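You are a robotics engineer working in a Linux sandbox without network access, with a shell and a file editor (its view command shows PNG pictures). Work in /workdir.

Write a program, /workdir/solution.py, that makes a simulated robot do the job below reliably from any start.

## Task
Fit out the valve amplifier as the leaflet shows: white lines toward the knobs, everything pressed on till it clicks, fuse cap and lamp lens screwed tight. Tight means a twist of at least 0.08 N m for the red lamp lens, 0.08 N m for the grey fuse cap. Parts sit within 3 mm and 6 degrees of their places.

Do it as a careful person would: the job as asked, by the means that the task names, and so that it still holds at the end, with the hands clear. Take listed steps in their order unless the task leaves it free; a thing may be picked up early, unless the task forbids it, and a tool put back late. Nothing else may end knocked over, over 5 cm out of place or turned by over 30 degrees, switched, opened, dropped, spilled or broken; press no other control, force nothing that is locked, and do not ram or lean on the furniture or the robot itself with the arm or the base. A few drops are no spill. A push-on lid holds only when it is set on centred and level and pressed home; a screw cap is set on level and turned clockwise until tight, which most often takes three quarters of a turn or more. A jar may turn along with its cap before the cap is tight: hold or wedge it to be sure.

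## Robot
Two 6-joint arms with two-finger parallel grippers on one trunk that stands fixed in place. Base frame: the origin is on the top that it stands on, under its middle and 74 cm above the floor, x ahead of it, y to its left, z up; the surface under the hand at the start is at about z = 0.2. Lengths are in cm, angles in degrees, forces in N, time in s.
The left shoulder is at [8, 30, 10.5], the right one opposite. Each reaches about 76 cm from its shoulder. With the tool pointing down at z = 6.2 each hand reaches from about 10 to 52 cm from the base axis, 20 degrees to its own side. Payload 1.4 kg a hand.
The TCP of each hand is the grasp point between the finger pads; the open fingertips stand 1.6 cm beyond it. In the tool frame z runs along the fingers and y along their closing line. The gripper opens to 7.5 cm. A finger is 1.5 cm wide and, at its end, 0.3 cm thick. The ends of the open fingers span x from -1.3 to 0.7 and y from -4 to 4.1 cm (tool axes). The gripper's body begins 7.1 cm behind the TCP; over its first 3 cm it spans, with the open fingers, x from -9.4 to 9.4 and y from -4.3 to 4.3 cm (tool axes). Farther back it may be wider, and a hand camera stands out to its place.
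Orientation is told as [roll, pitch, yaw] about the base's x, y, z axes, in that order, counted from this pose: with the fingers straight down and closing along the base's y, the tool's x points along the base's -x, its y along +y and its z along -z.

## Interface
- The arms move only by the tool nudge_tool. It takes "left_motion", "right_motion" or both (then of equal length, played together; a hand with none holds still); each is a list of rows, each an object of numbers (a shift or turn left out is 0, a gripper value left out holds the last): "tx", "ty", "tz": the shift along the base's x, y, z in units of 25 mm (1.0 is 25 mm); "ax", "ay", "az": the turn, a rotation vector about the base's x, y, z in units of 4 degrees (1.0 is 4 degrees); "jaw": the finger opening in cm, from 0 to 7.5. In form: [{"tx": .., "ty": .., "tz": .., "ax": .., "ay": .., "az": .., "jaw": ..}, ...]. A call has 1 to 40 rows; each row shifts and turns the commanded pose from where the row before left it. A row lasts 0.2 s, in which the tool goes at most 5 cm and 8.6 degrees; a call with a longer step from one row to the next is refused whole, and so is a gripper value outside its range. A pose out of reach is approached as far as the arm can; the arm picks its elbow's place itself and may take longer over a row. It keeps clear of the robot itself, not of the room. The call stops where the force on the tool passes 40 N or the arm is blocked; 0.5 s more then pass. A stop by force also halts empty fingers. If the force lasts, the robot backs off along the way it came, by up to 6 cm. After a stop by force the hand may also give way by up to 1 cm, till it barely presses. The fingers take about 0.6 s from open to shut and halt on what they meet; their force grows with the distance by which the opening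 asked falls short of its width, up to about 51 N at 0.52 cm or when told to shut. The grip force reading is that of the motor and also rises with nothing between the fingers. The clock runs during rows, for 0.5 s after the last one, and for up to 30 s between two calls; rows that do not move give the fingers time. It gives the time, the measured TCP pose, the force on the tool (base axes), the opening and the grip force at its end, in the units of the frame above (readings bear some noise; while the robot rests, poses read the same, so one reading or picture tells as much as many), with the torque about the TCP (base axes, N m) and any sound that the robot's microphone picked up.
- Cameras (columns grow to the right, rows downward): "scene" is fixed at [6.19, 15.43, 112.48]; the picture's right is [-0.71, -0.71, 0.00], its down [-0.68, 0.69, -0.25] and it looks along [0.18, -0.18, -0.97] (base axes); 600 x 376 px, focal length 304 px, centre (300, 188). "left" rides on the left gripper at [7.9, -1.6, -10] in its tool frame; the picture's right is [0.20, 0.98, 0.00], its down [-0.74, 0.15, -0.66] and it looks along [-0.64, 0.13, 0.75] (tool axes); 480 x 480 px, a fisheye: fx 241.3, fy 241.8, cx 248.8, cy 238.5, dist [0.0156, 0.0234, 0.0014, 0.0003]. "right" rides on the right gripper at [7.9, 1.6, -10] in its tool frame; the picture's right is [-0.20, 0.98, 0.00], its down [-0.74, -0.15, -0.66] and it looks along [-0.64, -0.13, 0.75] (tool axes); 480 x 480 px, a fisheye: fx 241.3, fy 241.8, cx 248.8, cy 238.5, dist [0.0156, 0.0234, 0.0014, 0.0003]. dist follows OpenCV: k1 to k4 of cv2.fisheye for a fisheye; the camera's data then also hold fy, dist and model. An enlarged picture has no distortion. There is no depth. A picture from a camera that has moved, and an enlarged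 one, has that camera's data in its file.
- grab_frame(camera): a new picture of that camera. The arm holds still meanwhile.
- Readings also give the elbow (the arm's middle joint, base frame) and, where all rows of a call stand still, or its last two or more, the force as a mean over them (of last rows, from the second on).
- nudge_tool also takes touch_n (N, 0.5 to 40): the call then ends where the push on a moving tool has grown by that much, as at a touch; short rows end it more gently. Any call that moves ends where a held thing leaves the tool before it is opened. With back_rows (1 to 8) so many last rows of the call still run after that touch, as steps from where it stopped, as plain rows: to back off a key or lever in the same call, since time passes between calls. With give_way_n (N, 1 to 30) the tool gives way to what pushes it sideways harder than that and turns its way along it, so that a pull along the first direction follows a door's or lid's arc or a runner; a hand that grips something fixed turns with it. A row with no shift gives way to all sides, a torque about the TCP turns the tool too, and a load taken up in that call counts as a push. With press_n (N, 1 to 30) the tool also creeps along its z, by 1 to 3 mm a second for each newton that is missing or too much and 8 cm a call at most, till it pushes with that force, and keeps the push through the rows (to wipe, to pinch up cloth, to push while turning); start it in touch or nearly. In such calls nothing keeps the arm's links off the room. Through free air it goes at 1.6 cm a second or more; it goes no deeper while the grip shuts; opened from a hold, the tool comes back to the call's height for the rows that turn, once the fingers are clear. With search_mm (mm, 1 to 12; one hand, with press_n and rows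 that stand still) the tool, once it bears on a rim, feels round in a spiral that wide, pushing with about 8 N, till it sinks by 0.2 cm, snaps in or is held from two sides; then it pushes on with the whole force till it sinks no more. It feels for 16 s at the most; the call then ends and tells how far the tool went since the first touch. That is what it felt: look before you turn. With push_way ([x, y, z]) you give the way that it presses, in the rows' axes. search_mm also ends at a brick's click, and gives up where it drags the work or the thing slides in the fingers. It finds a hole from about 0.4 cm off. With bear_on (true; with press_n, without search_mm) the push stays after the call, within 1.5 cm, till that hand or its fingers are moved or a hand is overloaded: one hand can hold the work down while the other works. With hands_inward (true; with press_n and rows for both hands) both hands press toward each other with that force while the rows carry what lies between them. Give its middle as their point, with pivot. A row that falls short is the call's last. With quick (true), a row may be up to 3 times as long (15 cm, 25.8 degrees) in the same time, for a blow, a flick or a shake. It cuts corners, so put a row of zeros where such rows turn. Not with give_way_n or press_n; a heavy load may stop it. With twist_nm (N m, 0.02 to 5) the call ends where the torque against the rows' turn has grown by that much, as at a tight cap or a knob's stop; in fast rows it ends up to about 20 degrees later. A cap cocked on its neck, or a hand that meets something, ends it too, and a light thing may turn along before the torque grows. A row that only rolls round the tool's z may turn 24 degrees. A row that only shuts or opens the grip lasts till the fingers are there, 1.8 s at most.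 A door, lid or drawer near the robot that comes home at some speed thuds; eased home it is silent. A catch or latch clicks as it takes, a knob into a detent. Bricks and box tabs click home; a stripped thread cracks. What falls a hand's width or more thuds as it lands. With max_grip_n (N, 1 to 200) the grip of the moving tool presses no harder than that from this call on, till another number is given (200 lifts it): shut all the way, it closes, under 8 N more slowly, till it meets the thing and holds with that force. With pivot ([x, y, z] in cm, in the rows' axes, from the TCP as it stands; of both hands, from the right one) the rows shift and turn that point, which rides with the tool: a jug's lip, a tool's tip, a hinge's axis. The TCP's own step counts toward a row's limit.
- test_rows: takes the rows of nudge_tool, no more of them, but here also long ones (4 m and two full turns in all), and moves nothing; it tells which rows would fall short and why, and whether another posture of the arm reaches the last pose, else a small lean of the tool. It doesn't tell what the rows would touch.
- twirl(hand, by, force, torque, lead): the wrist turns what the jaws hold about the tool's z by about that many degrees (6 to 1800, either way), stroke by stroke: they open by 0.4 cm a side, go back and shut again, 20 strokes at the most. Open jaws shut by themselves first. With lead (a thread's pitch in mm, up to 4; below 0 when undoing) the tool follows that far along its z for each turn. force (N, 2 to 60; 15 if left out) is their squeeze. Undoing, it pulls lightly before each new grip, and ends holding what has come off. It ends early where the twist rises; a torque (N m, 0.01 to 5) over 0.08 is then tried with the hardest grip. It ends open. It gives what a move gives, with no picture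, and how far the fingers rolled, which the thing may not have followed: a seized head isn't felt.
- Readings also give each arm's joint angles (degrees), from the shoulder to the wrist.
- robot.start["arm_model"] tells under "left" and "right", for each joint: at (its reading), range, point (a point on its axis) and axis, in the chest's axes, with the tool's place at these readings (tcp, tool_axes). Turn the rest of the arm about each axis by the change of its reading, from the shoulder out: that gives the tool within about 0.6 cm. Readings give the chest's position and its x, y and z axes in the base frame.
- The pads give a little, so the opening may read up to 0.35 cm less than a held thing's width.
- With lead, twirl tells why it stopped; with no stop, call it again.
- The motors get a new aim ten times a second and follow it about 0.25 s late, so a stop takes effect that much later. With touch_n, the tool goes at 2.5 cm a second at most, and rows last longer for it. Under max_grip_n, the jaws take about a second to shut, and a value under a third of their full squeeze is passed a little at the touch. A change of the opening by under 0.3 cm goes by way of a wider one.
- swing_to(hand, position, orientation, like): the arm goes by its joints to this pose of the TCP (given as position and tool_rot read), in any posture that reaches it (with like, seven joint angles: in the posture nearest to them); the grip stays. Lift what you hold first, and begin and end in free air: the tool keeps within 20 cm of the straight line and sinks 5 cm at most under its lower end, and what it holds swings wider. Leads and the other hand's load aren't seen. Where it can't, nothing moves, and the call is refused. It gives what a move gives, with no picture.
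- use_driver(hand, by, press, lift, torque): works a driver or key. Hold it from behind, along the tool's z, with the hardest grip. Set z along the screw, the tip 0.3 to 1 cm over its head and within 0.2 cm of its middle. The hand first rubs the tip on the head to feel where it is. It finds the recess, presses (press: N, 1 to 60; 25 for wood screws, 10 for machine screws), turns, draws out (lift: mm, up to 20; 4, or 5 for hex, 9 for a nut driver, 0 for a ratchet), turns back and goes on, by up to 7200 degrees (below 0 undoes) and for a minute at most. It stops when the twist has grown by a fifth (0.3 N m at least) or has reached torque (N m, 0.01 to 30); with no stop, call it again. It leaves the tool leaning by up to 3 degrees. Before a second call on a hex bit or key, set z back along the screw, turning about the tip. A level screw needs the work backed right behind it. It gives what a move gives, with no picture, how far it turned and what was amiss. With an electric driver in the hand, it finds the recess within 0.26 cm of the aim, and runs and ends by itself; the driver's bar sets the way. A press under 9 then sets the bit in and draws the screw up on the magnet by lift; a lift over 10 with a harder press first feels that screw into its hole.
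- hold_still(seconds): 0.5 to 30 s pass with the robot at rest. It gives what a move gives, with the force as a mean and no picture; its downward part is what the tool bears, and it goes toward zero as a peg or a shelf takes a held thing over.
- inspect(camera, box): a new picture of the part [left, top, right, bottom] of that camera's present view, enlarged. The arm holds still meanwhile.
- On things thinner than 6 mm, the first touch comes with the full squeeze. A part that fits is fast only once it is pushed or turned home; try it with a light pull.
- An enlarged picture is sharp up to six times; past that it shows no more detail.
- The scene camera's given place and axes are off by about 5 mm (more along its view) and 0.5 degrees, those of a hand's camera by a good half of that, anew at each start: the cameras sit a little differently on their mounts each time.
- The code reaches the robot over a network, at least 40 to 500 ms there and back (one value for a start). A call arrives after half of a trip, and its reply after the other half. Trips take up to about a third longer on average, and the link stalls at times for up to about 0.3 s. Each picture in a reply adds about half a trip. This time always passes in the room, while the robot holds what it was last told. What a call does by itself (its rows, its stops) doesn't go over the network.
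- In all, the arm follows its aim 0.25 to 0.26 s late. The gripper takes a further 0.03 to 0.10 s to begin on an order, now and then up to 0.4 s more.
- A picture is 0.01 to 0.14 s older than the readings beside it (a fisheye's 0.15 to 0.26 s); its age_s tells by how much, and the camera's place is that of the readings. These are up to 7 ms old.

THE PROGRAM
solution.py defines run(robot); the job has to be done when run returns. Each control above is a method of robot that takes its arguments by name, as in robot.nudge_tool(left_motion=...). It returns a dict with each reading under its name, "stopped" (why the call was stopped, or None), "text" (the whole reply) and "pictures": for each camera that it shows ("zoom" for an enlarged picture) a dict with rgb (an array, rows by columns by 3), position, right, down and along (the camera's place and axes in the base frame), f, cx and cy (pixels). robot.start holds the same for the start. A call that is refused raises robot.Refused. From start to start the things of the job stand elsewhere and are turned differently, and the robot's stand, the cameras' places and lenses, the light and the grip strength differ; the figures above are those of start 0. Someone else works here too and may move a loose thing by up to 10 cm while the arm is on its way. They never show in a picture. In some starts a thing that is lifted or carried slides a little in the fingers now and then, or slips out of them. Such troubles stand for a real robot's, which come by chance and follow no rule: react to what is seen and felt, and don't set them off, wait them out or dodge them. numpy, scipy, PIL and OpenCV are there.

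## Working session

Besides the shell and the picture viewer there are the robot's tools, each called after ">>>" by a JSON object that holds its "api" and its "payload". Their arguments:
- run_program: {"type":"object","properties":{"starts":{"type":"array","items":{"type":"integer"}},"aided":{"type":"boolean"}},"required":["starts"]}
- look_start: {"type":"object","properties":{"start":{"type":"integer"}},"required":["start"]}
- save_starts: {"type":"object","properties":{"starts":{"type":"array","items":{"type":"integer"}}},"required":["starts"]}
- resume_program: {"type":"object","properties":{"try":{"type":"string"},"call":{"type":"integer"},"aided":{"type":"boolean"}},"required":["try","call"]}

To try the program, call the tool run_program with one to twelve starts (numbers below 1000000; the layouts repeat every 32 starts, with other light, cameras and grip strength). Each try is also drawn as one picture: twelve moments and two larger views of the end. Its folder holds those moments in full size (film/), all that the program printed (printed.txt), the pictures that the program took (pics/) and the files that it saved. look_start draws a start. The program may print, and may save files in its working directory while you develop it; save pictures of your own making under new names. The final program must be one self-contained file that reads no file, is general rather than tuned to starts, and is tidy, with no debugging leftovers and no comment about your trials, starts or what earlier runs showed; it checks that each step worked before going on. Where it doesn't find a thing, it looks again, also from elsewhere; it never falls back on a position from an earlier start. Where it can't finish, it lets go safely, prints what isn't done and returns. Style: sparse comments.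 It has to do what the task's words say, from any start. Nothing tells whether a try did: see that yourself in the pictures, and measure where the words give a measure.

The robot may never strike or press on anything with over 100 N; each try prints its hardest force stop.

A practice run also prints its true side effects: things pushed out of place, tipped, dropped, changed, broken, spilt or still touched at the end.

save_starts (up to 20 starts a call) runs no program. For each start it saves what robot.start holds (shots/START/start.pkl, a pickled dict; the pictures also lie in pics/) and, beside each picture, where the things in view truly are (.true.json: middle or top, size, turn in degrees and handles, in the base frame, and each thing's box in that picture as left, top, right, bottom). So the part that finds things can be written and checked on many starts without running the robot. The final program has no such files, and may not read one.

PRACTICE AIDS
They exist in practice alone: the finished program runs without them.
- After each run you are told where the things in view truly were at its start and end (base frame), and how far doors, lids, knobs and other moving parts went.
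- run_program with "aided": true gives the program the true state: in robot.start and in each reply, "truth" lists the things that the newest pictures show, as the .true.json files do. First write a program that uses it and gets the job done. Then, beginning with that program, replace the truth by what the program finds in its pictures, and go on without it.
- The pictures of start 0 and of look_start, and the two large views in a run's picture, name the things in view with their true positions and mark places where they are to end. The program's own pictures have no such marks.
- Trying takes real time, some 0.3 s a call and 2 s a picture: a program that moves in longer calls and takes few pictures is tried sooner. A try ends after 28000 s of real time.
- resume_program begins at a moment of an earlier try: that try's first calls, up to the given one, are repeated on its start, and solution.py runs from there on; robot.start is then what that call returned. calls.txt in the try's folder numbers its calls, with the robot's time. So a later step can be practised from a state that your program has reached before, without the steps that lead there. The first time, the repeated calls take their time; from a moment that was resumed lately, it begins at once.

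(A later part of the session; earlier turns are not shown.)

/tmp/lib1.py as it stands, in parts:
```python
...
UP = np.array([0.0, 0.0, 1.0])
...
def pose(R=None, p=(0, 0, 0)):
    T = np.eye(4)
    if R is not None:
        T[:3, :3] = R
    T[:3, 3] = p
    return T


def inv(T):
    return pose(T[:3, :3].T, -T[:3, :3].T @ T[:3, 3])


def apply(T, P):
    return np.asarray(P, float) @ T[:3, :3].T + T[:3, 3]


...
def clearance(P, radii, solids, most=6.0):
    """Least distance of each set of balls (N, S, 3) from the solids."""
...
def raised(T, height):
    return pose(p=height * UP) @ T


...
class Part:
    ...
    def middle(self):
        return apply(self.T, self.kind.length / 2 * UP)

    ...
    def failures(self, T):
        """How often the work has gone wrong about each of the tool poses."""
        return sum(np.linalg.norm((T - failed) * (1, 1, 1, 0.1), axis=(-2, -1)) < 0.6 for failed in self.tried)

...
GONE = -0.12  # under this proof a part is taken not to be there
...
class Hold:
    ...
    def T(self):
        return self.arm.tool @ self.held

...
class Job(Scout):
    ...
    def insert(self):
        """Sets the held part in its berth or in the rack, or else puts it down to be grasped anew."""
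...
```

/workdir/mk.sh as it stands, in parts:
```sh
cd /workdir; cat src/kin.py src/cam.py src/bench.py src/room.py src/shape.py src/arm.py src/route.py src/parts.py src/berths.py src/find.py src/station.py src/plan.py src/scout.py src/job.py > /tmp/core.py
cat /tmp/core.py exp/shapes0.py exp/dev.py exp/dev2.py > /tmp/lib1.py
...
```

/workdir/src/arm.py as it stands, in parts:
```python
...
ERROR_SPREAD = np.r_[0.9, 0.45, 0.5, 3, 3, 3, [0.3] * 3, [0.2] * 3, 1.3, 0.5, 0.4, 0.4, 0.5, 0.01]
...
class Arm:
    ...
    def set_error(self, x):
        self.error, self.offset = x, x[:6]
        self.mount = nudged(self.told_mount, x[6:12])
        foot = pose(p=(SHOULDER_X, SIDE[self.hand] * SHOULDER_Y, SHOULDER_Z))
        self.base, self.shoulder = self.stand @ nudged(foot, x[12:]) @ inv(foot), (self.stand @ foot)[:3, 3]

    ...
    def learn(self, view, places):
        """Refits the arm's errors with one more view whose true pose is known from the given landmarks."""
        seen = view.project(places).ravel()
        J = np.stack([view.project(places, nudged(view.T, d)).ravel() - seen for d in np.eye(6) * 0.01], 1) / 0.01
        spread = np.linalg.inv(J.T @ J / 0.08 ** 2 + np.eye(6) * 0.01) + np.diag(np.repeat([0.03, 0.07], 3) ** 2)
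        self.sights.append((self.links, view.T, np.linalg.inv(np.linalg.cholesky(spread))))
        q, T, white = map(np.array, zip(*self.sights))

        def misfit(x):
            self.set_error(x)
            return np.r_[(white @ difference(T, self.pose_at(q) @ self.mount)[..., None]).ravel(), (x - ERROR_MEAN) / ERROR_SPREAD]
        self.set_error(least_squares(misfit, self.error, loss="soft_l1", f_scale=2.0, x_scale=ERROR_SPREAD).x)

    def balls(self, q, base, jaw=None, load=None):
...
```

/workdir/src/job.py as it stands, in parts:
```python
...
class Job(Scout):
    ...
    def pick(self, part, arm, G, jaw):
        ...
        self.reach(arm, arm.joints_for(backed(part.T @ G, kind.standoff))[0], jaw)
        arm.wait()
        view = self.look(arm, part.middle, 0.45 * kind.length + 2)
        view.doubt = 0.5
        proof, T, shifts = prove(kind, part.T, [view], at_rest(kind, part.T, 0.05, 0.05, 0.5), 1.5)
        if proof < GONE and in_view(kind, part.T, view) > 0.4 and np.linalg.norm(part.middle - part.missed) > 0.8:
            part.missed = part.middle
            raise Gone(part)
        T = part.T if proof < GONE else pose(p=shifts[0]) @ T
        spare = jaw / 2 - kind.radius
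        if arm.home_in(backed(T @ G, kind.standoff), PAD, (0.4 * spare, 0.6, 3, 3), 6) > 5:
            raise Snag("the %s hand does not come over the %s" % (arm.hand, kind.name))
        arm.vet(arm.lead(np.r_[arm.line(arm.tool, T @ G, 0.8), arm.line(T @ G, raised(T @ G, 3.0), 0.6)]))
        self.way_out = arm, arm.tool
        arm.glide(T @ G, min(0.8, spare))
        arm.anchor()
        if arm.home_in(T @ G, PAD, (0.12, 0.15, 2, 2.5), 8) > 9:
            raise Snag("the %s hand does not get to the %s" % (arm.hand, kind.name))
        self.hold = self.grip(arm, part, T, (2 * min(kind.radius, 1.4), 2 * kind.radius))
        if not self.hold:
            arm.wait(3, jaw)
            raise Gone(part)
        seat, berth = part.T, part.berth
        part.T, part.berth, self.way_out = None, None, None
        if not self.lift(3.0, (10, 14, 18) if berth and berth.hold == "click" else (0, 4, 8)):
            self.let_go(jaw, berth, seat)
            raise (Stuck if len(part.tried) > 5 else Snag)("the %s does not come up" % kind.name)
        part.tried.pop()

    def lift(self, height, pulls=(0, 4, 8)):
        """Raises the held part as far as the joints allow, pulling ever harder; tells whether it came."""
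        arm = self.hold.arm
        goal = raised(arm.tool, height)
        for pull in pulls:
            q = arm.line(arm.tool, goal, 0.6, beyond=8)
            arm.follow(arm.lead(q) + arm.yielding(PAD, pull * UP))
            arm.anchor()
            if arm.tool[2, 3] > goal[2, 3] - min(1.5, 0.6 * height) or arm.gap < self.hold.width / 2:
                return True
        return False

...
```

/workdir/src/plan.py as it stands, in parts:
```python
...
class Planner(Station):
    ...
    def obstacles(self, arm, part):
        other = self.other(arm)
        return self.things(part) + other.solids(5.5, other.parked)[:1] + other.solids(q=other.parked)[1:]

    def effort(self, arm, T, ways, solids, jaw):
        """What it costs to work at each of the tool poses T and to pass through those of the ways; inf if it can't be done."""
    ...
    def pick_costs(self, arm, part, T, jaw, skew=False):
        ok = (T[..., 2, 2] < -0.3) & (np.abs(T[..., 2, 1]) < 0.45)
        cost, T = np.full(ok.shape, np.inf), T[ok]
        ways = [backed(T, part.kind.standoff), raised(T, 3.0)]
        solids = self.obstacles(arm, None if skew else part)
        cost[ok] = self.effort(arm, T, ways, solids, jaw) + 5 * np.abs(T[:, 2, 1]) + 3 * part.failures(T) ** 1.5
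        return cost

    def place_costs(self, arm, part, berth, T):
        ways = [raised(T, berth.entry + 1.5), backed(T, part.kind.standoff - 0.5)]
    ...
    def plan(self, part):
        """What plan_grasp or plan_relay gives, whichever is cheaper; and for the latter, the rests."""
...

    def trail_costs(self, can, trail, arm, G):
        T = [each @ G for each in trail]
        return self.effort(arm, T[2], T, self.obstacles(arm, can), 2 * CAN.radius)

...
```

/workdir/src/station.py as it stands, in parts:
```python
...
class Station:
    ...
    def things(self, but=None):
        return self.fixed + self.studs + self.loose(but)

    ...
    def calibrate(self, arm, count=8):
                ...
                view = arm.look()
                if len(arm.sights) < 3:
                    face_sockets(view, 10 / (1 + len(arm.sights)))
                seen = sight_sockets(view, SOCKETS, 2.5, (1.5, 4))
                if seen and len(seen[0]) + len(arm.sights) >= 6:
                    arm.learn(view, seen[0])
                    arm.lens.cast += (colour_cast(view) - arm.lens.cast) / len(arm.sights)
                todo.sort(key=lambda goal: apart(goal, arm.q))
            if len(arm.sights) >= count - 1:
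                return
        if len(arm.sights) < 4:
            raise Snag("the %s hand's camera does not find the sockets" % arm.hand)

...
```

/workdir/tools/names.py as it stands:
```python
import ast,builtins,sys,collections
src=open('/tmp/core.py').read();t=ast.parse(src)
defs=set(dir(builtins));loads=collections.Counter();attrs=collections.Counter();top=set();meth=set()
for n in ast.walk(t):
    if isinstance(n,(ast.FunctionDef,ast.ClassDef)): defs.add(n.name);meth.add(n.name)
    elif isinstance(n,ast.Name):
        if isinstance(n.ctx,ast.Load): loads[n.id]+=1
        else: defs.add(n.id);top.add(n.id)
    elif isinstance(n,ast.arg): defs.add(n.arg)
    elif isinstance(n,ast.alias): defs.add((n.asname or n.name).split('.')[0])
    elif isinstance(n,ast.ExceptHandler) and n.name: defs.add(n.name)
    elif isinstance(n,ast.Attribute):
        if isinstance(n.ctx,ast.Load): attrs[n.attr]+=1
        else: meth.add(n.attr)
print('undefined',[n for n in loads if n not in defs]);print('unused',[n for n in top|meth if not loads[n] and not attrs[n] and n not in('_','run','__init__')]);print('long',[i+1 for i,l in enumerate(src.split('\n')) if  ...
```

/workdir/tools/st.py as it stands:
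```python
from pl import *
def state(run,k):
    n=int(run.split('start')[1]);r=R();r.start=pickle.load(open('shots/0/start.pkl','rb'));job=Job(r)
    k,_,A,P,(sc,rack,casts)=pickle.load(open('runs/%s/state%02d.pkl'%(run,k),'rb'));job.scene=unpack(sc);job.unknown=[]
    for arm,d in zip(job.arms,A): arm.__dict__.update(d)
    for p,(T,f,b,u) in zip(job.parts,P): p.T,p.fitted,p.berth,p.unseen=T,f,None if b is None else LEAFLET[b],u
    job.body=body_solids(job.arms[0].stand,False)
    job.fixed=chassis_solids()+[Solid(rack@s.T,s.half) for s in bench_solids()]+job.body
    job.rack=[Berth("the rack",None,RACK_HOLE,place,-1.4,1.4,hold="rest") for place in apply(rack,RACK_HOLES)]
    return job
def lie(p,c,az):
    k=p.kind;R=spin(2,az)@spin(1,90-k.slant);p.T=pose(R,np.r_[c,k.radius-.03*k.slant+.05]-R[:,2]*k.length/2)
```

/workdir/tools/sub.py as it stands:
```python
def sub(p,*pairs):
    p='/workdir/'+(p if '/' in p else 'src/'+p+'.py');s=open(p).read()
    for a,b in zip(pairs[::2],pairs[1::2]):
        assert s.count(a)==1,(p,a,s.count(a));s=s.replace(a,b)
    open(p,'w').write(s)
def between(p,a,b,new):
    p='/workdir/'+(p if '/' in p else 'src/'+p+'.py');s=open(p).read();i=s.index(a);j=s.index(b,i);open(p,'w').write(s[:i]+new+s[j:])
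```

```bash
cd /workdir; python3 - <<'E'
import sys;sys.path.insert(0,'tools')
from sub import sub
sub('src/arm.py','''        self.sights.append((self.links, view.T, np.linalg.inv(np.linalg.cholesky(spread))))
        q, T, white''','''        self.sights.append((self.links, view.T, np.linalg.inv(np.linalg.cholesky(spread))))
        self.refit()

    def refit(self, most=np.inf):
        """Fits the arm's errors to its views, leaving out those that disagree by more than so many times their spread."""
        q, T, white''')
sub('src/arm.py','''        self.set_error(least_squares(misfit, self.error, loss="soft_l1", f_scale=2.0, x_scale=ERROR_SPREAD).x)
''','''        rest = misfit(least_squares(misfit, self.error, loss="soft_l1", f_scale=2.0, x_scale=ERROR_SPREAD).x)
        rest = np.linalg.norm(rest[:6 * len(q)].reshape(-1, 6), axis=1)
        if rest.max() > most and len(q) > 4:
            self.sights.pop(int(rest.argmax()))
            self.refit(most)
''')
sub('src/arm.py','''"""Refits the arm's errors with one more view whose true pose is known from the given landmarks."""''','''"""Takes in one more view whose true pose is known from the given landmarks."""''')
sub('src/station.py','''            if len(arm.sights) >= count - 1:
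                return''','''            if arm.sights:
                arm.refit(10)
            if len(arm.sights) >= count - 1:
                return''')
sub('src/plan.py','''        cost[ok] = self.effort(arm, T, ways, solids, jaw) + 5 * np.abs(T[:, 2, 1]) + 3 * part.failures(T) ** 1.5
''','''        cost[ok] = self.effort(arm, T, ways, solids, jaw) + 5 * np.abs(T[:, 2, 1]) + 3 * part.failures(T) ** 1.5
        if skew:
            cost[ok] = np.maximum(cost[ok], self.effort(arm, T, [], self.obstacles(arm, part), 2 * part.kind.radius + 0.7))
''')
sub('src/plan.py','''    def trail_costs(self''','''    def sidestep(self, part):
        """The shift that rolls a lying part clear of what it touches."""
        balls, side = part.kind.balls, np.cross(part.T[:3, 2], UP) * (abs(part.T[2, 2]) < 0.15)
        P = apply(part.T, balls[:, :3]) + np.array([-0.4, 0.4])[:, None, None] * side
        room = clearance(P, balls[:, 3], self.things(part), 0.0)
        return np.clip(room[1] - room[0], -0.3, 0.3) * side

    def trail_costs(self''')
E
cat > /tmp/c.py <<'E'
import sys,glob,re;sys.path[:0]=['tools','/tmp']
from st import *
for f in sorted(glob.glob('runs/03[79]*/state00.pkl')):
    run=f.split('/')[1];job=state(run,0)
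    for p in job.parts:
        if p.T is not None and job.sidestep(p).any(): print(run,p.kind.name,p.middle.round(1),p.T[:3,2].round(1),job.sidestep(p).round(2))
E
sh mk.sh exp/trace.py; cat mk.sh; head -5 tools/pl.py; OMP_NUM_THREADS=1 python3 /tmp/c.py
```

```text
cd /workdir; cat src/kin.py src/cam.py src/bench.py src/room.py src/shape.py src/arm.py src/route.py src/parts.py src/berths.py src/find.py src/station.py src/plan.py src/scout.py src/job.py > /tmp/core.py
cat /tmp/core.py exp/shapes0.py exp/dev.py exp/dev2.py > /tmp/lib1.py
cat /tmp/lib1.py $1 > solution.py; python3 -c "import ast;ast.parse(open('solution.py').read())"
import sys;sys.path[:0]=['tools']
from sv import *
import lay
SN=dict(zip((CAPACITOR,SMALL,TALL,BIG,CAN,CAP,LENS,BIG_KNOB,KNOB,FUSE),'C r T B can cap lens K k f'.split()))
class R: pass
037_start161 tall black valve [-11.4  37.2   1.8] [ 1.  -0.1  0. ] [-0.04 -0.3   0.  ]
037_start162 blue capacitor [-13.4  39.8   1.8] [0.1 1.  0. ] [-0.3   0.02 -0.  ]
037_start165 blue capacitor [-1.7 40.6  1.8] [0.1 1.  0. ] [ 0.3  -0.02  0.  ]
037_start165 big brown valve [ 9.1 43.9  2.1] [0.4 0.9 0.1] [-0.27  0.12 -0.  ]
037_start165 tall black valve [-7.5 38.   1.7] [0.7 0.7 0. ] [ 0.2  -0.22  0.  ]
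037_start167 big brown valve [ 6.9 37.3  2.1] [-1.   0.   0.1] [-0.01 -0.3   0.  ]
037_start168 big brown valve [ 8.4 37.4  2.1] [ 0.2  1.  -0. ] [-0.3   0.05 -0.  ]
037_start168 tall black valve [-7.1 39.2  1.8] [0. 1. 0.] [ 0.3  -0.01  0.  ]
037_start170 big brown valve [ 1.9 37.2  2.1] [0.9 0.4 0.1] [ 0.12 -0.27  0.  ]
039_start161 tall black valve [-11.5  37.3   1.7] [ 1.  -0.1 -0. ] [-0.04 -0.3   0.  ]
039_start172 small red valve [ 7.5 37.8  1.5] [ 0.  1. -0.] [ 0.3 -0.   0. ]
039_start173 small red valve [ 7.8 36.6  1.6] [0.2 1.  0. ] [-0.29  0.07 -0.  ]
039_start173 big brown valve [15.4 37.   2.1] [ 1.  -0.1  0.1] [-0.01 -0.08  0.  ]
039_start174 blue capacitor [-6.1 38.8  1.8] [0.1 1.  0. ] [ 0.21 -0.03  0.  ]
039_start175 blue capacitor [-3.6 38.4  1.8] [0.2 1.  0. ] [ 0.07 -0.01  0.  ]
039_start175 big brown valve [ 6.6 36.7  2. ] [-0.8 -0.6  0.1] [ 0.18 -0.24 -0.  ]
039_start175 big brown valve [-18.8  19.7   2. ] [-0.4  0.9  0.1] [ 0.28  0.11 -0.  ]
039_start176 big brown valve [ 1.9 38.   2.1] [ 1.  -0.2  0.1] [-0.04 -0.18  0.  ]
039_start176 tall black valve [-7.  38.   1.8] [ 0.6  0.8 -0. ] [ 0.1  -0.08  0.  ]
039_start177 blue capacitor [11.6 38.1  1.8] [ 0.6 -0.8  0. ] [-0.25 -0.17  0.  ]
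039_start178 big brown valve [20.3 28.5  2.1] [0.8 0.6 0.1] [ 0.06 -0.08  0.  ]
039_start178 big brown valve [ 5.7 37.5  2. ] [1.  0.1 0.1] [ 0.04 -0.29  0.  ]
039_start178 tall black valve [18.4 34.7  1.6] [ 0.2  1.  -0. ] [-0.03  0.01 -0.  ]
039_start179 blue capacitor [ 3.  37.7  1.8] [-0.1 -1.  -0. ] [ 0.05 -0.01 -0.  ]
039_start179 big brown valve [18.1 27.5  2.1] [0.8 0.5 0.1] [ 0.02 -0.04  0.  ]
039_start195 tall black valve [18.4 24.7  1.7] [1.  0.1 0. ] [-0.04  0.3  -0.  ]
```

```bash
cd /workdir; python3 - <<'E'
import sys;sys.path.insert(0,'tools')
from sub import sub
sub('src/plan.py','''rolls a lying part clear of what it touches."""''','''rolls a lying part clear of a slender thing that it touches."""''')
sub('src/plan.py','''balls[:, 3], self.things(part), 0.0)''','''balls[:, 3], [s for s in self.things(part) if s.high[2] - s.low[2] > 2.5 * s.half[:-1].min()], 0.0)''')
sub('src/job.py','''        T = part.T if proof < GONE else pose(p=shifts[0]) @ T
        spare = jaw / 2 - kind.radius
''','''        spare, aside = jaw / 2 - kind.radius, self.sidestep(part)
        T = pose(p=aside * min(spare, 1)) @ (part.T if proof < GONE else pose(p=shifts[0]) @ T)
''')
sub('src/job.py','''berth.hold == "click" else (0, 4, 8)):''','''berth.hold == "click" else (0, 4, 8), 2 * aside):''')
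sub('src/job.py','''    def lift(self, height, pulls=(0, 4, 8)):''','''    def lift(self, height, pulls=(0, 4, 8), aside=(0, 0, 0)):''')
sub('src/job.py','''        goal = raised(arm.tool, height)
''','''        goal = pose(p=aside) @ raised(arm.tool, height)
''')
E
sh mk.sh exp/trace.py; OMP_NUM_THREADS=1 python3 /tmp/c.py; python3 tools/names.py; grep -B12 "SEATED B .*yaw -4" runs/039_start179/log.txt | cut -c1-170; cat runs/03[79]*/log.txt | grep -o "SEATED [CrBT] .*yaw [-0-9.]*" | awk '{print $NF}' | sort -n | uniq -c | tr '\n' ' '
```

```text
037_start165 big brown valve [ 9.1 43.9  2.1] [0.4 0.9 0.1] [-0.27  0.12 -0.  ]
037_start168 big brown valve [ 8.4 37.4  2.1] [ 0.2  1.  -0. ] [-0.3   0.05 -0.  ]
039_start173 small red valve [ 7.8 36.6  1.6] [0.2 1.  0. ] [-0.15  0.04 -0.  ]
039_start175 big brown valve [ 6.6 36.7  2. ] [-0.8 -0.6  0.1] [ 0.18 -0.24 -0.  ]
039_start175 big brown valve [-18.8  19.7   2. ] [-0.4  0.9  0.1] [ 0.28  0.11 -0.  ]
039_start177 blue capacitor [11.6 38.1  1.8] [ 0.6 -0.8  0. ] [-0.25 -0.17  0.  ]
039_start178 big brown valve [ 5.7 37.5  2. ] [1.  0.1 0.1] [ 0.   -0.02  0.  ]
undefined []
unused []
long []
[504 992s p116]     measure 2 [-.13 -.14 -.02][-1.1 -.4 -.0] 0.41 sh [-.00 .01 -.01] [-.00 -.01 .01]  ERR[-.0 -.0 .1] tilt1/2 yaw-0
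[504 992s p116]     measure 2 [-.12 -.15 -.01][-1.2 -.5 -.0] 0.42 sh [-.00 .01 -.01] [-.00 -.01 .01]  ERR[-.0 -.0 .1] tilt1/2 yaw-0
[504 992s p116]     measure 2 [-.32 .02 -.80][-1.1 4.0 .1] 0.33 sh [-.01 -.02 .00] [.01 .02 -.01]  ERR[.2 .1 -2.1] tilt5/2 yaw-0
[504 992s p116]     measure 2 [-.12 -.13 .34][-3.6 .8 .0] 0.28 sh [-.00 .00 -.00] [.00 -.00 .00]  ERR[.1 .2 -2.1] tilt4/2 yaw-0
[504 992s p116]     measure 2 [-.12 -.15 -.01][-1.2 -.6 -.0] 0.42 sh [.00 .01 -.02] [-.00 -.01 .02]  ERR[-.0 -.0 .1] tilt1/2 yaw-0
[504 992s p116]     measure 2 [-.48 .02 -.63][.9 7.5 .1] 0.23 sh [-.01 -.01 -.00] [.01 .01 .00]  ERR[.5 -.1 .8] tilt9/2 yaw-0
[504 992s p116]     line True 4.8 unseen 0 yaw4
[518 1012s p116]     home 14 3.4 [.02 -.00 .09][.9 1.5 4.4] [-23 -5 111 65 59 79]
[522 1020s p116]   TEXT nudge_tool None ['heard: snap']
[523 1022s p116]   press True dip:0.64 2:0.38 3:0.12 4:-0.05
[528 1027s p118]     check 2 [-.00 .00 -.03][.1 -.0 -.0] 0.47 sh [-.26 .17 -.23] [.01 -.05 -.04]  ERR[-.0 -.0 -.0] tilt0/0 yaw4
[528 1027s p118]   IN B True
[528 1027s p118]   SEATED B [-.0 .0 .0] yaw -4.0 tilt 0 fitted True
      1 -4.0       1 -3.0       2 -2.0      40 -1.0      83 0.0      30 1.0       5 2.0       1 3.0 
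```

>>> {"api": "run_program", "payload": {"starts": [209,227,182,184,185,186,187,188,189,190,192,197]}}

```text
start 209: the program ran to its end; ended at 1684 s after 1011 calls; force stops 0; side effects: drv bezel tipped; drv bezel was pushed out of place; picture: runs/040_start209/film.png
truly, at the start (base frame, cm): white cartridge fuse middle [25.4, 15.5, 1.8], turned 90.0 degrees; blue can capacitor middle [46.6, 30.6, 1.9], turned 35.0 degrees; blue can capacitor middle [16.6, 20.5, 4.5], turned 63.0 degrees; small red valve middle [31.8, 30.5, 4.1], turned 120.0 degrees; small red valve middle [14.2, -5.4, 3.9], turned -78.0 degrees; screening can middle [22.4, -43.3, 4.4], turned 85.0 degrees; screening can middle [51.4, -34.5, 4.4], turned 91.0 degrees; big brown valve middle [44.7, 22.0, 6.4], turned -80.0 degrees; big brown valve middle [12.9, 9.3, 2.0], turned 48.0 degrees; tall black valve middle [44.6, 15.5, 5.6], turned -106.0 degrees; grey fuse cap middle [49.6, -41.7, 1.3], turned 110.0 degrees; red lamp lens middle [19.2, -34.7, 1.0], turned -36.0 degrees; big cream knob middle [30.0, -36.6, 1.2], turned -109.0 degrees; small black knob middle [32.3, -29.0, 1.2], turned -71.0 degrees; small black knob middle [15.4, -13.2, 1.0], turned 122.0 degrees; clamp bridge middle [38.9, 38.3, 0.6], turned -99.0 degrees
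truly, at the end (base frame, cm): white cartridge fuse middle [28.2, -19.7, 7.9], turned 60.0 degrees; blue can capacitor middle [42.8, -10.5, 10.8], turned -90.0 degrees; blue can capacitor middle [42.8, -4.5, 10.8], turned -90.0 degrees; small red valve middle [35.8, -0.9, 10.3], turned -91.0 degrees; screening can middle [35.8, -0.9, 10.5], turned -165.0 degrees; screening can middle [35.8, 5.1, 10.5], turned 151.0 degrees; big brown valve middle [35.8, -7.3, 12.2], turned -92.0 degrees; big brown valve middle [35.8, -13.9, 12.2], turned -90.0 degrees; tall black valve middle [35.8, -20.1, 11.4], turned -90.0 degrees; grey fuse cap middle [28.2, -19.7, 8.8], turned 152.0 degrees; red lamp lens middle [28.2, -13.7, 7.3], turned 136.0 degrees; big cream knob middle [28.2, 4.3, 7.6], turned -52.0 degrees; small black knob middle [28.2, -1.9, 7.6], turned -52.0 degrees; small black knob middle [28.2, -7.5, 7.6], turned -167.0 degrees; blue plug middle [10.7, -58.3, 0.8], turned 90.0 degrees; green plug middle [10.7, -61.7, 0.8], turned 90.0 degrees

start 227: the program ran to its end; ended at 1614 s after 1014 calls; force stops 0; side effects: none; picture: runs/040_start227/film.png
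truly, at the start (base frame, cm): blue can capacitor middle [38.2, 16.9, 5.0], turned -84.0 degrees; blue can capacitor middle [39.3, 24.6, 4.6], turned 31.0 degrees; small red valve middle [33.0, 24.9, 4.1], turned 31.0 degrees; small red valve middle [15.0, 15.5, 3.9], turned -95.0 degrees; screening can middle [13.1, -38.0, 4.3], turned -66.0 degrees; screening can middle [49.8, -40.5, 4.4], turned 7.0 degrees; big brown valve middle [58.9, 20.8, 2.0], turned 83.0 degrees; big brown valve middle [13.0, 6.6, 2.0], turned -4.0 degrees; tall black valve middle [53.3, 12.3, 1.7], turned 97.0 degrees; grey fuse cap middle [43.9, -39.4, 1.3], turned 149.0 degrees; red lamp lens middle [14.8, -27.9, 1.0], turned 11.0 degrees; big cream knob middle [44.3, -56.0, 1.0], turned -157.0 degrees; small black knob middle [10.5, -12.6, 1.0], turned 26.0 degrees; small black knob middle [35.0, -41.2, 1.2], turned 84.0 degrees; black test lead middle [20.1, -54.5, 0.4]; clamp bridge middle [39.0, 34.5, 0.6], turned -93.0 degrees
truly, at the end (base frame, cm): white cartridge fuse middle [28.1, -24.7, 7.9], turned 28.0 degrees; blue can capacitor middle [42.8, -9.5, 10.8], turned -90.0 degrees; blue can capacitor middle [42.8, -15.5, 10.8], turned -90.0 degrees; small red valve middle [35.8, 0.1, 10.3], turned -90.0 degrees; small red valve middle [35.8, -5.9, 10.3], turned -91.0 degrees; screening can middle [35.8, -5.9, 10.5], turned 54.0 degrees; screening can middle [35.8, 0.1, 10.5], turned 58.0 degrees; big brown valve middle [35.8, -18.9, 12.2], turned -90.0 degrees; big brown valve middle [35.8, -12.3, 12.2], turned -90.0 degrees; tall black valve middle [35.8, -25.1, 11.4], turned -90.0 degrees; grey fuse cap middle [28.2, -24.7, 8.8], turned 172.0 degrees; red lamp lens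 middle [28.2, -18.7, 7.3], turned -14.0 degrees; big cream knob middle [28.2, -0.7, 7.6], turned -97.0 degrees; small black knob middle [28.2, -12.5, 7.6], turned 46.0 degrees; small black knob middle [28.2, -6.9, 7.6], turned 123.0 degrees; blue plug middle [10.7, -59.7, 0.8], turned 90.0 degrees

start 182: the program ran to its end; ended at 1800 s after 1098 calls; force stops 0; side effects: none; picture: runs/040_start182/film.png
truly, at the start (base frame, cm): blue can capacitor middle [31.9, 3.3, 4.5], turned 88.0 degrees; blue can capacitor middle [16.4, -11.4, 1.7], turned -89.0 degrees; small red valve middle [8.5, -9.9, 3.9], turned 157.0 degrees; small red valve middle [25.4, -3.1, 4.5], turned -82.0 degrees; screening can middle [26.2, -55.4, 4.4], turned -118.0 degrees; screening can middle [46.6, -61.2, 4.4], turned 111.0 degrees; big brown valve middle [51.0, 5.7, 2.0], turned 142.0 degrees; big brown valve middle [38.2, -9.5, 6.4], turned -99.0 degrees; tall black valve middle [17.9, -21.6, 1.7], turned 44.0 degrees; grey fuse cap middle [11.5, -50.3, 1.2], turned -70.0 degrees; red lamp lens middle [39.9, -61.9, 1.1], turned 4.0 degrees; big cream knob middle [17.9, -42.6, 1.0], turned -89.0 degrees; small black knob middle [17.9, -49.2, 1.0], turned -167.0 degrees; small black knob middle [20.4, -68.6, 1.2], turned 63.0 degrees; amplifier chassis middle [35.0, -32.5, 6.6], turned -90.0 degrees; drive frame middle [34.8, 34.0, 2.9], turned -90.0 degrees
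truly, at the end (base frame, cm): white cartridge fuse middle [28.2, -44.7, 7.9], turned -21.0 degrees; blue can capacitor middle [42.8, -29.5, 10.8], turned -92.0 degrees; blue can capacitor middle [42.8, -35.5, 10.8], turned -90.0 degrees; small red valve middle [35.8, -25.9, 10.3], turned -90.0 degrees; small red valve middle [35.8, -19.9, 10.3], turned -90.0 degrees; screening can middle [35.8, -19.9, 10.5], turned -46.0 degrees; screening can middle [35.8, -25.9, 10.5], turned 161.0 degrees; big brown valve middle [35.8, -38.9, 12.2], turned -91.0 degrees; big brown valve middle [35.8, -32.3, 12.2], turned -89.0 degrees; tall black valve middle [35.8, -45.1, 11.4], turned -91.0 degrees; grey fuse cap middle [28.2, -44.7, 8.8], turned 10.0 degrees; red lamp lens middle [28.2, -38.7, 7.3], turned -48.0 degrees; big cream knob middle [28.2, -20.7, 7.6], turned -78.0 degrees; small black knob middle [28.2, -32.5, 7.6], turned 171.0 degrees; small black knob middle [28.2, -26.9, 7.6], turned 112.0 degrees; black plug middle [10.7, -72.7, 0.8], turned 90.0 degrees

start 184: the program ran to its end; ended at 1534 s after 834 calls; force stops 0; side effects: none; picture: runs/040_start184/film.png
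truly, at the start (base frame, cm): white cartridge fuse middle [25.4, 25.5, 1.8], turned 90.0 degrees; blue can capacitor middle [32.0, 40.0, 4.6], turned -12.0 degrees; blue can capacitor middle [5.7, 13.2, 4.5], turned 28.0 degrees; small red valve middle [15.9, 13.8, 3.9], turned 35.0 degrees; small red valve middle [62.6, 37.7, 3.9], turned 114.0 degrees; screening can middle [19.3, -32.9, 4.4], turned 33.0 degrees; screening can middle [8.3, -4.2, 4.3], turned 162.0 degrees; big brown valve middle [56.1, 35.6, 2.0], turned -132.0 degrees; big brown valve middle [38.2, 25.5, 6.4], turned -99.0 degrees; tall black valve middle [44.6, 25.5, 5.6], turned -106.0 degrees; grey fuse cap middle [13.5, 6.9, 1.2], turned -4.0 degrees; red lamp lens middle [32.4, -22.9, 1.1], turned 61.0 degrees; big cream knob middle [3.6, -10.9, 1.0], turned 151.0 degrees; small black knob middle [16.8, -8.8, 1.0], turned 175.0 degrees; small black knob middle [39.3, -18.0, 1.2], turned -91.0 degrees; yellow gear middle [25.0, 43.2, 0.9], turned 90.0 degrees
truly, at the end (base frame, cm): blue can capacitor middle [42.8, 5.5, 10.8], turned -90.0 degrees; blue can capacitor middle [42.8, -0.5, 10.8], turned -90.0 degrees; small red valve middle [35.8, 15.1, 10.3], turned -89.0 degrees; small red valve middle [35.8, 9.1, 10.3], turned -88.0 degrees; screening can middle [35.8, 9.1, 10.5], turned 162.0 degrees; screening can middle [35.8, 15.1, 10.5], turned 92.0 degrees; big brown valve middle [35.8, -3.9, 12.2], turned -88.0 degrees; big brown valve middle [35.8, 2.7, 12.2], turned -91.0 degrees; tall black valve middle [35.8, -10.1, 11.4], turned -91.0 degrees; grey fuse cap middle [28.2, -9.7, 8.8], turned -5.0 degrees; red lamp lens middle [28.2, -3.7, 7.3], turned 131.0 degrees; big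 cream knob middle [28.2, 14.3, 7.6], turned -98.0 degrees; small black knob middle [28.2, 8.1, 7.6], turned -156.0 degrees; small black knob middle [28.2, 2.5, 7.6], turned -73.0 degrees; test supply middle [25.0, -62.8, 3.0], turned -90.0 degrees; grey gear middle [25.0, 56.2, 0.9], turned 90.0 degrees

start 185: the program ran to its end; ended at 2061 s after 1185 calls; force stops 0; side effects: none; picture: runs/040_start185/film.png
truly, at the start (base frame, cm): white cartridge fuse middle [25.4, 20.5, 1.8], turned 90.0 degrees; blue can capacitor middle [14.6, 27.6, 4.5], turned -76.0 degrees; blue can capacitor middle [55.8, 25.3, 4.5], turned 2.0 degrees; small red valve middle [31.0, 34.8, 4.1], turned -107.0 degrees; small red valve middle [17.7, 2.9, 3.9], turned 145.0 degrees; screening can middle [17.6, -10.8, 4.3], turned -65.0 degrees; screening can middle [18.0, -19.9, 4.3], turned -157.0 degrees; big brown valve middle [10.9, 2.6, 2.0], turned 7.0 degrees; big brown valve middle [38.2, 20.5, 6.4], turned -99.0 degrees; tall black valve middle [54.4, 34.5, 1.6], turned 69.0 degrees; grey fuse cap middle [44.6, -28.8, 1.3], turned -141.0 degrees; red lamp lens middle [18.7, -27.4, 1.0], turned 175.0 degrees; big cream knob middle [44.2, -43.1, 1.0], turned -158.0 degrees; small black knob middle [41.0, -36.3, 1.2], turned -71.0 degrees; small black knob middle [25.8, -21.6, 1.2], turned -39.0 degrees; white disc clamp middle [32.0, 42.0, 1.0], turned 90.0 degrees
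truly, at the end (base frame, cm): white cartridge fuse middle [28.2, -14.7, 7.9], turned 59.0 degrees; blue can capacitor middle [42.8, -5.5, 10.8], turned -89.0 degrees; blue can capacitor middle [42.8, 0.5, 10.8], turned -90.0 degrees; small red valve middle [35.8, 10.1, 10.3], turned -90.0 degrees; small red valve middle [35.8, 4.1, 10.3], turned -89.0 degrees; screening can middle [35.8, 4.1, 10.5], turned -39.0 degrees; screening can middle [35.8, 10.1, 10.5], turned -120.0 degrees; big brown valve middle [35.8, -8.9, 12.2], turned -90.0 degrees; big brown valve middle [35.8, -2.3, 12.2], turned -90.0 degrees; tall black valve middle [35.8, -15.1, 11.4], turned -88.0 degrees; grey fuse cap middle [28.2, -14.7, 8.8], turned -111.0 degrees; red lamp lens middle [28.2, -8.7, 7.3], turned -54.0 degrees; big cream knob middle [28.2, 9.3, 7.6], turned -108.0 degrees; small black knob middle [28.2, 3.1, 7.6], turned 11.0 degrees; small black knob middle [28.2, -2.5, 7.6], turned -179.0 degrees; blue plug middle [10.7, -53.3, 0.8], turned 90.0 degrees

start 186: the program ran to its end; ended at 2022 s after 1018 calls; force stops 0; side effects: none; picture: runs/040_start186/film.png
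truly, at the start (base frame, cm): blue can capacitor middle [44.6, 10.6, 5.0], turned -42.0 degrees; blue can capacitor middle [14.9, -17.3, 4.5], turned 21.0 degrees; small red valve middle [11.3, -4.4, 3.9], turned 47.0 degrees; small red valve middle [9.7, 12.3, 1.5], turned 17.0 degrees; screening can middle [43.2, -52.8, 4.3], turned 19.0 degrees; screening can middle [28.2, -41.6, 4.4], turned 172.0 degrees; big brown valve middle [53.9, 21.8, 2.0], turned -34.0 degrees; big brown valve middle [51.0, 25.6, 2.0], turned -38.0 degrees; tall black valve middle [35.0, 24.5, 1.8], turned 34.0 degrees; grey fuse cap middle [23.3, -33.1, 1.3], turned -156.0 degrees; red lamp lens middle [42.0, -43.7, 1.1], turned -133.0 degrees; big cream knob middle [38.0, -33.3, 1.2], turned 66.0 degrees; small black knob middle [31.8, -36.0, 1.2], turned 30.0 degrees; small black knob middle [46.9, -41.1, 1.2], turned -118.0 degrees; clamp bridge middle [39.0, 34.5, 0.6], turned -93.0 degrees; front bezel middle [46.0, 34.5, 1.6], turned -88.0 degrees
truly, at the end (base frame, cm): white cartridge fuse middle [28.2, -24.7, 7.9], turned 32.0 degrees; blue can capacitor middle [42.8, -9.5, 10.8], turned -90.0 degrees; blue can capacitor middle [42.8, -15.5, 10.8], turned -90.0 degrees; small red valve middle [35.8, 0.1, 10.3], turned -90.0 degrees; small red valve middle [35.8, -5.9, 10.3], turned -91.0 degrees; screening can middle [35.8, 0.1, 10.5], turned 90.0 degrees; screening can middle [35.8, -5.9, 10.5], turned -104.0 degrees; big brown valve middle [35.8, -12.3, 12.2], turned -91.0 degrees; big brown valve middle [35.8, -18.9, 12.2], turned -89.0 degrees; tall black valve middle [35.8, -25.1, 11.4], turned -91.0 degrees; grey fuse cap middle [28.2, -24.7, 8.8], turned -112.0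 degrees; red lamp lens middle [28.2, -18.7, 7.3], turned -21.0 degrees; big cream knob middle [28.2, -0.7, 7.6], turned -103.0 degrees; small black knob middle [28.2, -12.5, 7.6], turned 142.0 degrees; small black knob middle [28.2, -6.9, 7.6], turned -68.0 degrees; black spindle hub middle [26.5, 66.5, 0.8], turned 90.0 degrees

start 187: the program ran to its end; ended at 1818 s after 974 calls; force stops 0; side effects: none; picture: runs/040_start187/film.png
truly, at the start (base frame, cm): blue can capacitor middle [14.9, 12.9, 4.5], turned -87.0 degrees; blue can capacitor middle [19.0, 3.8, 4.5], turned 46.0 degrees; small red valve middle [16.7, -21.2, 3.9], turned -156.0 degrees; small red valve middle [30.2, 15.9, 1.6], turned 164.0 degrees; screening can middle [17.0, -35.6, 4.3], turned -151.0 degrees; screening can middle [42.3, -46.9, 4.4], turned 160.0 degrees; big brown valve middle [13.2, -5.8, 2.0], turned 65.0 degrees; big brown valve middle [38.2, 0.5, 6.4], turned -99.0 degrees; tall black valve middle [53.5, 9.6, 1.7], turned -69.0 degrees; grey fuse cap middle [33.4, -51.4, 1.3], turned -83.0 degrees; red lamp lens middle [23.4, -43.3, 1.1], turned -126.0 degrees; big cream knob middle [19.2, -57.1, 1.1], turned -50.0 degrees; small black knob middle [20.9, -49.1, 1.2], turned -165.0 degrees; small black knob middle [56.9, -50.6, 1.0], turned -18.0 degrees; clamp bridge middle [39.0, 24.5, 0.6], turned -93.0 degrees; black test lead middle [20.1, -64.5, 0.4]
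truly, at the end (base frame, cm): white cartridge fuse middle [28.2, -34.7, 7.9], turned -19.0 degrees; blue can capacitor middle [42.8, -19.5, 10.8], turned -90.0 degrees; blue can capacitor middle [42.8, -25.5, 10.8], turned -91.0 degrees; small red valve middle [35.8, -9.9, 10.3], turned -89.0 degrees; small red valve middle [35.8, -15.9, 10.3], turned -91.0 degrees; screening can middle [35.8, -15.9, 10.5], turned -61.0 degrees; screening can middle [35.8, -9.9, 10.5], turned -141.0 degrees; big brown valve middle [35.8, -28.9, 12.2], turned -91.0 degrees; big brown valve middle [35.8, -22.3, 12.2], turned -89.0 degrees; tall black valve middle [35.8, -35.1, 11.4], turned -90.0 degrees; grey fuse cap middle [28.2, -34.7, 8.8], turned -87.0 degrees; red lamp lens middle [28.2, -28.7, 7.3], turned -152.0 degrees; big cream knob middle [28.2, -10.7, 7.6], turned 11.0 degrees; small black knob middle [28.2, -16.9, 7.6], turned -54.0 degrees; small black knob middle [28.2, -22.5, 7.6], turned -38.0 degrees; black plug middle [10.7, -62.7, 0.8], turned 90.0 degrees

start 188: the program ran to its end; ended at 2262 s after 1080 calls; force stops 0; side effects: none; picture: runs/040_start188/film.png
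truly, at the start (base frame, cm): white cartridge fuse middle [25.4, 15.5, 1.8], turned 90.0 degrees; blue can capacitor middle [55.9, 23.7, 1.7], turned -89.0 degrees; blue can capacitor middle [14.3, 24.9, 4.5], turned 54.0 degrees; small red valve middle [9.5, 16.4, 3.9], turned -94.0 degrees; small red valve middle [55.7, 32.4, 1.5], turned -49.0 degrees; screening can middle [14.3, -12.4, 4.3], turned 102.0 degrees; screening can middle [20.7, -36.7, 4.4], turned 14.0 degrees; big brown valve middle [43.3, 27.7, 2.0], turned 87.0 degrees; big brown valve middle [38.2, 15.5, 6.4], turned -99.0 degrees; tall black valve middle [11.3, 11.8, 1.6], turned -16.0 degrees; grey fuse cap middle [18.6, -5.2, 1.2], turned 109.0 degrees; red lamp lens middle [40.5, -38.2, 1.1], turned -48.0 degrees; big cream knob middle [33.1, -35.0, 1.2], turned -64.0 degrees; small black knob middle [23.2, -31.2, 1.2], turned 94.0 degrees; small black knob middle [48.4, -41.4, 1.2], turned 75.0 degrees; clamp bridge middle [39.0, 39.5, 0.6], turned -93.0 degrees
truly, at the end (base frame, cm): white cartridge fuse middle [28.2, -19.7, 7.9], turned 48.0 degrees; blue can capacitor middle [42.8, -10.5, 10.8], turned -90.0 degrees; blue can capacitor middle [42.8, -4.5, 10.8], turned -91.0 degrees; small red valve middle [35.8, 5.1, 10.3], turned -90.0 degrees; screening can middle [35.8, 5.1, 10.5], turned 142.0 degrees; screening can middle [35.8, -0.9, 10.5], turned 15.0 degrees; big brown valve middle [35.8, -13.9, 12.2], turned -89.0 degrees; big brown valve middle [35.8, -7.3, 12.2], turned -90.0 degrees; tall black valve middle [35.8, -20.1, 11.4], turned -89.0 degrees; grey fuse cap middle [28.2, -19.7, 8.8], turned 109.0 degrees; red lamp lens middle [28.2, -13.7, 7.3], turned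 56.0 degrees; big cream knob middle [28.2, 4.3, 7.6], turned -44.0 degrees; small black knob middle [28.2, -7.5, 7.6], turned -126.0 degrees; small black knob middle [28.2, -1.9, 7.6], turned 114.0 degrees; blue plug middle [10.7, -58.3, 0.8], turned 90.0 degrees; green plug middle [10.7, -61.7, 0.8], turned 90.0 degrees

start 189: the program ran to its end; ended at 1896 s after 902 calls; force stops 0; side effects: none; picture: runs/040_start189/film.png
truly, at the start (base frame, cm): white cartridge fuse middle [25.4, 20.5, 1.8], turned 90.0 degrees; blue can capacitor middle [29.3, 32.4, 4.5], turned -173.0 degrees; blue can capacitor middle [52.7, 23.0, 4.5], turned -138.0 degrees; small red valve middle [18.9, -2.8, 3.9], turned -112.0 degrees; small red valve middle [7.4, 3.0, 3.9], turned 93.0 degrees; screening can middle [31.4, -27.1, 4.4], turned -172.0 degrees; screening can middle [13.1, -16.4, 4.3], turned -124.0 degrees; big brown valve middle [37.7, 32.4, 2.0], turned 99.0 degrees; big brown valve middle [38.2, 20.5, 6.4], turned -99.0 degrees; tall black valve middle [57.7, 38.1, 1.7], turned 40.0 degrees; grey fuse cap middle [50.3, -29.7, 1.3], turned 139.0 degrees; red lamp lens middle [13.2, 1.7, 1.0], turned 113.0 degrees; big cream knob middle [38.5, -35.6, 1.2], turned 161.0 degrees; small black knob middle [37.6, -29.2, 1.2], turned 24.0 degrees; small black knob middle [55.1, -33.7, 1.0], turned -7.0 degrees; white disc clamp middle [32.0, 42.0, 1.0], turned 90.0 degrees
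truly, at the end (base frame, cm): white cartridge fuse middle [28.2, -14.7, 7.9], turned 59.0 degrees; blue can capacitor middle [42.8, 0.5, 10.8], turned -89.0 degrees; blue can capacitor middle [42.8, -5.5, 10.8], turned -90.0 degrees; small red valve middle [35.8, 10.1, 10.3], turned -91.0 degrees; small red valve middle [35.8, 4.1, 10.3], turned -89.0 degrees; screening can middle [35.8, 4.1, 10.5], turned -111.0 degrees; screening can middle [35.8, 10.1, 10.5], turned -53.0 degrees; big brown valve middle [35.8, -8.9, 12.2], turned -90.0 degrees; big brown valve middle [35.8, -2.3, 12.2], turned -90.0 degrees; tall black valve middle [35.8, -15.1, 11.4], turned -91.0 degrees; grey fuse cap middle [28.2, -14.7, 8.8], turned 112.0 degrees; red lamp lens middle [28.2, -8.7, 7.3], turned 124.0 degrees; big cream knob middle [28.2, 9.3, 7.6], turned -111.0 degrees; small black knob middle [28.2, -2.5, 7.6], turned 116.0 degrees; small black knob middle [28.2, 3.1, 7.6], turned 32.0 degrees; grey gear middle [25.0, 51.2, 0.9], turned 90.0 degrees

start 190: the program ran to its end; ended at 1579 s after 978 calls; force stops 0; side effects: none; picture: runs/040_start190/film.png
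truly, at the start (base frame, cm): blue can capacitor middle [36.1, 26.5, 4.6], turned 127.0 degrees; blue can capacitor middle [8.0, 11.4, 4.5], turned -76.0 degrees; small red valve middle [19.2, 23.4, 3.9], turned 1.0 degrees; small red valve middle [20.7, 7.1, 4.1], turned -3.0 degrees; screening can middle [17.3, -29.7, 4.3], turned -159.0 degrees; screening can middle [49.0, -42.8, 4.4], turned -37.0 degrees; big brown valve middle [59.0, 24.0, 2.0], turned 163.0 degrees; big brown valve middle [11.5, -8.7, 2.0], turned 55.0 degrees; tall black valve middle [44.6, 10.5, 5.6], turned -106.0 degrees; grey fuse cap middle [33.6, -48.1, 1.3], turned -8.0 degrees; red lamp lens middle [26.9, -35.3, 1.1], turned -168.0 degrees; big cream knob middle [57.3, -43.4, 1.0], turned 107.0 degrees; small black knob middle [15.9, -17.9, 1.0], turned 131.0 degrees; small black knob middle [14.5, -23.8, 1.0], turned -67.0 degrees; clamp bridge middle [39.0, 34.5, 0.6], turned -93.0 degrees; front bezel middle [46.0, 34.5, 1.6], turned -88.0 degrees
truly, at the end (base frame, cm): white cartridge fuse middle [28.1, -24.7, 7.9], turned 20.0 degrees; blue can capacitor middle [42.8, -15.5, 10.8], turned -91.0 degrees; blue can capacitor middle [42.8, -9.5, 10.8], turned -90.0 degrees; small red valve middle [35.8, -5.9, 10.3], turned -89.0 degrees; small red valve middle [35.8, 0.1, 10.3], turned -89.0 degrees; screening can middle [35.8, -5.9, 10.5], turned -129.0 degrees; screening can middle [35.8, 0.1, 10.5], turned 23.0 degrees; big brown valve middle [35.8, -18.9, 12.2], turned -90.0 degrees; big brown valve middle [35.8, -12.3, 12.2], turned -90.0 degrees; tall black valve middle [35.8, -25.1, 11.4], turned -88.0 degrees; grey fuse cap middle [28.2, -24.7, 8.8], turned 61.0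 degrees; red lamp lens middle [28.2, -18.7, 7.3], turned -51.0 degrees; big cream knob middle [28.2, -0.7, 7.6], turned 147.0 degrees; small black knob middle [28.2, -6.9, 7.6], turned -139.0 degrees; small black knob middle [28.2, -12.5, 7.6], turned -17.0 degrees; blue plug middle [10.7, -59.7, 0.8], turned 90.0 degrees

start 192: the program ran to its end; ended at 1652 s after 1012 calls; force stops 0; side effects: none; picture: runs/040_start192/film.png
truly, at the start (base frame, cm): blue can capacitor middle [38.2, 21.9, 5.0], turned -84.0 degrees; blue can capacitor middle [51.7, 32.7, 4.5], turned 86.0 degrees; small red valve middle [6.1, 15.2, 3.9], turned -58.0 degrees; small red valve middle [51.8, 17.1, 3.9], turned 12.0 degrees; screening can middle [30.7, -36.5, 4.4], turned -101.0 degrees; screening can middle [33.2, -43.3, 4.4], turned 143.0 degrees; big brown valve middle [39.1, 29.9, 2.1], turned 94.0 degrees; big brown valve middle [55.9, 23.9, 2.0], turned 92.0 degrees; tall black valve middle [44.6, 15.5, 5.6], turned -106.0 degrees; grey fuse cap middle [47.2, -32.2, 1.3], turned -137.0 degrees; red lamp lens middle [19.3, -16.1, 1.0], turned -24.0 degrees; big cream knob middle [40.5, -40.6, 1.2], turned 43.0 degrees; small black knob middle [23.6, -28.0, 1.2], turned -17.0 degrees; small black knob middle [41.6, -31.0, 1.2], turned 4.0 degrees; clamp bridge middle [39.0, 39.5, 0.6], turned -93.0 degrees; white disc clamp middle [32.0, 37.0, 1.0], turned 90.0 degrees
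truly, at the end (base frame, cm): blue can capacitor middle [42.8, -4.5, 10.8], turned -90.0 degrees; blue can capacitor middle [42.8, -10.5, 10.8], turned -90.0 degrees; small red valve middle [35.8, -0.9, 10.3], turned -91.0 degrees; screening can middle [35.8, -0.9, 10.5], turned -31.0 degrees; screening can middle [35.8, 5.1, 10.5], turned -136.0 degrees; big brown valve middle [35.8, -7.3, 12.2], turned -90.0 degrees; big brown valve middle [35.8, -13.9, 12.2], turned -89.0 degrees; tall black valve middle [35.8, -20.1, 11.4], turned -89.0 degrees; grey fuse cap middle [28.2, -19.7, 8.8], turned -137.0 degrees; red lamp lens middle [28.2, -13.7, 7.3], turned 68.0 degrees; big cream knob middle [28.2, 4.3, 7.6], turned 74.0 degrees; small black knob middle [28.2, -7.5, 7.6], turned 2.0 degrees; small black knob middle [28.2, -1.9, 7.6], turned 43.0 degrees; blue plug middle [10.7, -58.3, 0.8], turned 90.0 degrees; green plug middle [10.7, -61.7, 0.8], turned 90.0 degrees; blue plug middle [10.7, -54.7, 0.8], turned 90.0 degrees

start 197: the program ran to its end; ended at 2276 s after 1161 calls; force stops 0; side effects: none; picture: runs/040_start197/film.png
truly, at the start (base frame, cm): white cartridge fuse middle [25.4, 25.5, 1.8], turned 90.0 degrees; blue can capacitor middle [33.3, 42.9, 1.9], turned 176.0 degrees; blue can capacitor middle [17.7, -2.1, 4.5], turned -45.0 degrees; small red valve middle [15.8, 9.9, 3.9], turned 29.0 degrees; small red valve middle [9.8, 14.3, 3.9], turned 24.0 degrees; screening can middle [57.4, -25.0, 4.3], turned 87.0 degrees; screening can middle [9.3, -10.2, 4.3], turned -156.0 degrees; big brown valve middle [50.5, 37.1, 2.0], turned -122.0 degrees; big brown valve middle [44.0, 46.2, 2.1], turned 158.0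 degrees; tall black valve middle [27.3, 40.3, 1.8], turned -48.0 degrees; grey fuse cap middle [22.6, -22.9, 1.3], turned 72.0 degrees; red lamp lens middle [34.6, -32.0, 1.1], turned 145.0 degrees; big cream knob middle [40.6, -24.8, 1.2], turned -44.0 degrees; small black knob middle [11.4, -15.5, 1.0], turned 176.0 degrees; small black knob middle [32.0, -20.3, 1.2], turned 74.0 degrees; white gear middle [25.0, 49.5, 0.9], turned 90.0 degrees
truly, at the end (base frame, cm): white cartridge fuse middle [28.2, -9.7, 7.9], turned -22.0 degrees; blue can capacitor middle [42.8, -0.5, 10.8], turned -91.0 degrees; blue can capacitor middle [42.8, 5.5, 10.8], turned -91.0 degrees; small red valve middle [35.8, 15.1, 10.3], turned -89.0 degrees; small red valve middle [35.8, 9.1, 10.3], turned -89.0 degrees; screening can middle [35.8, 9.1, 10.5], turned 116.0 degrees; screening can middle [35.8, 15.1, 10.5], turned -95.0 degrees; big brown valve middle [35.8, 2.7, 12.2], turned -89.0 degrees; big brown valve middle [35.8, -3.9, 12.2], turned -92.0 degrees; tall black valve middle [35.8, -10.1, 11.4], turned -90.0 degrees; grey fuse cap middle [28.2, -9.7, 8.8], turned 85.0 degrees; red lamp lens middle [28.2, -3.7, 7.3], turned -137.0 degrees; big cream knob middle [28.2, 14.3, 7.6], turned 6.0 degrees; small black knob middle [28.2, 2.5, 7.6], turned -155.0 degrees; small black knob middle [28.2, 8.1, 7.6], turned 126.0 degrees; test supply middle [25.0, -62.8, 3.0], turned -90.0 degrees
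```

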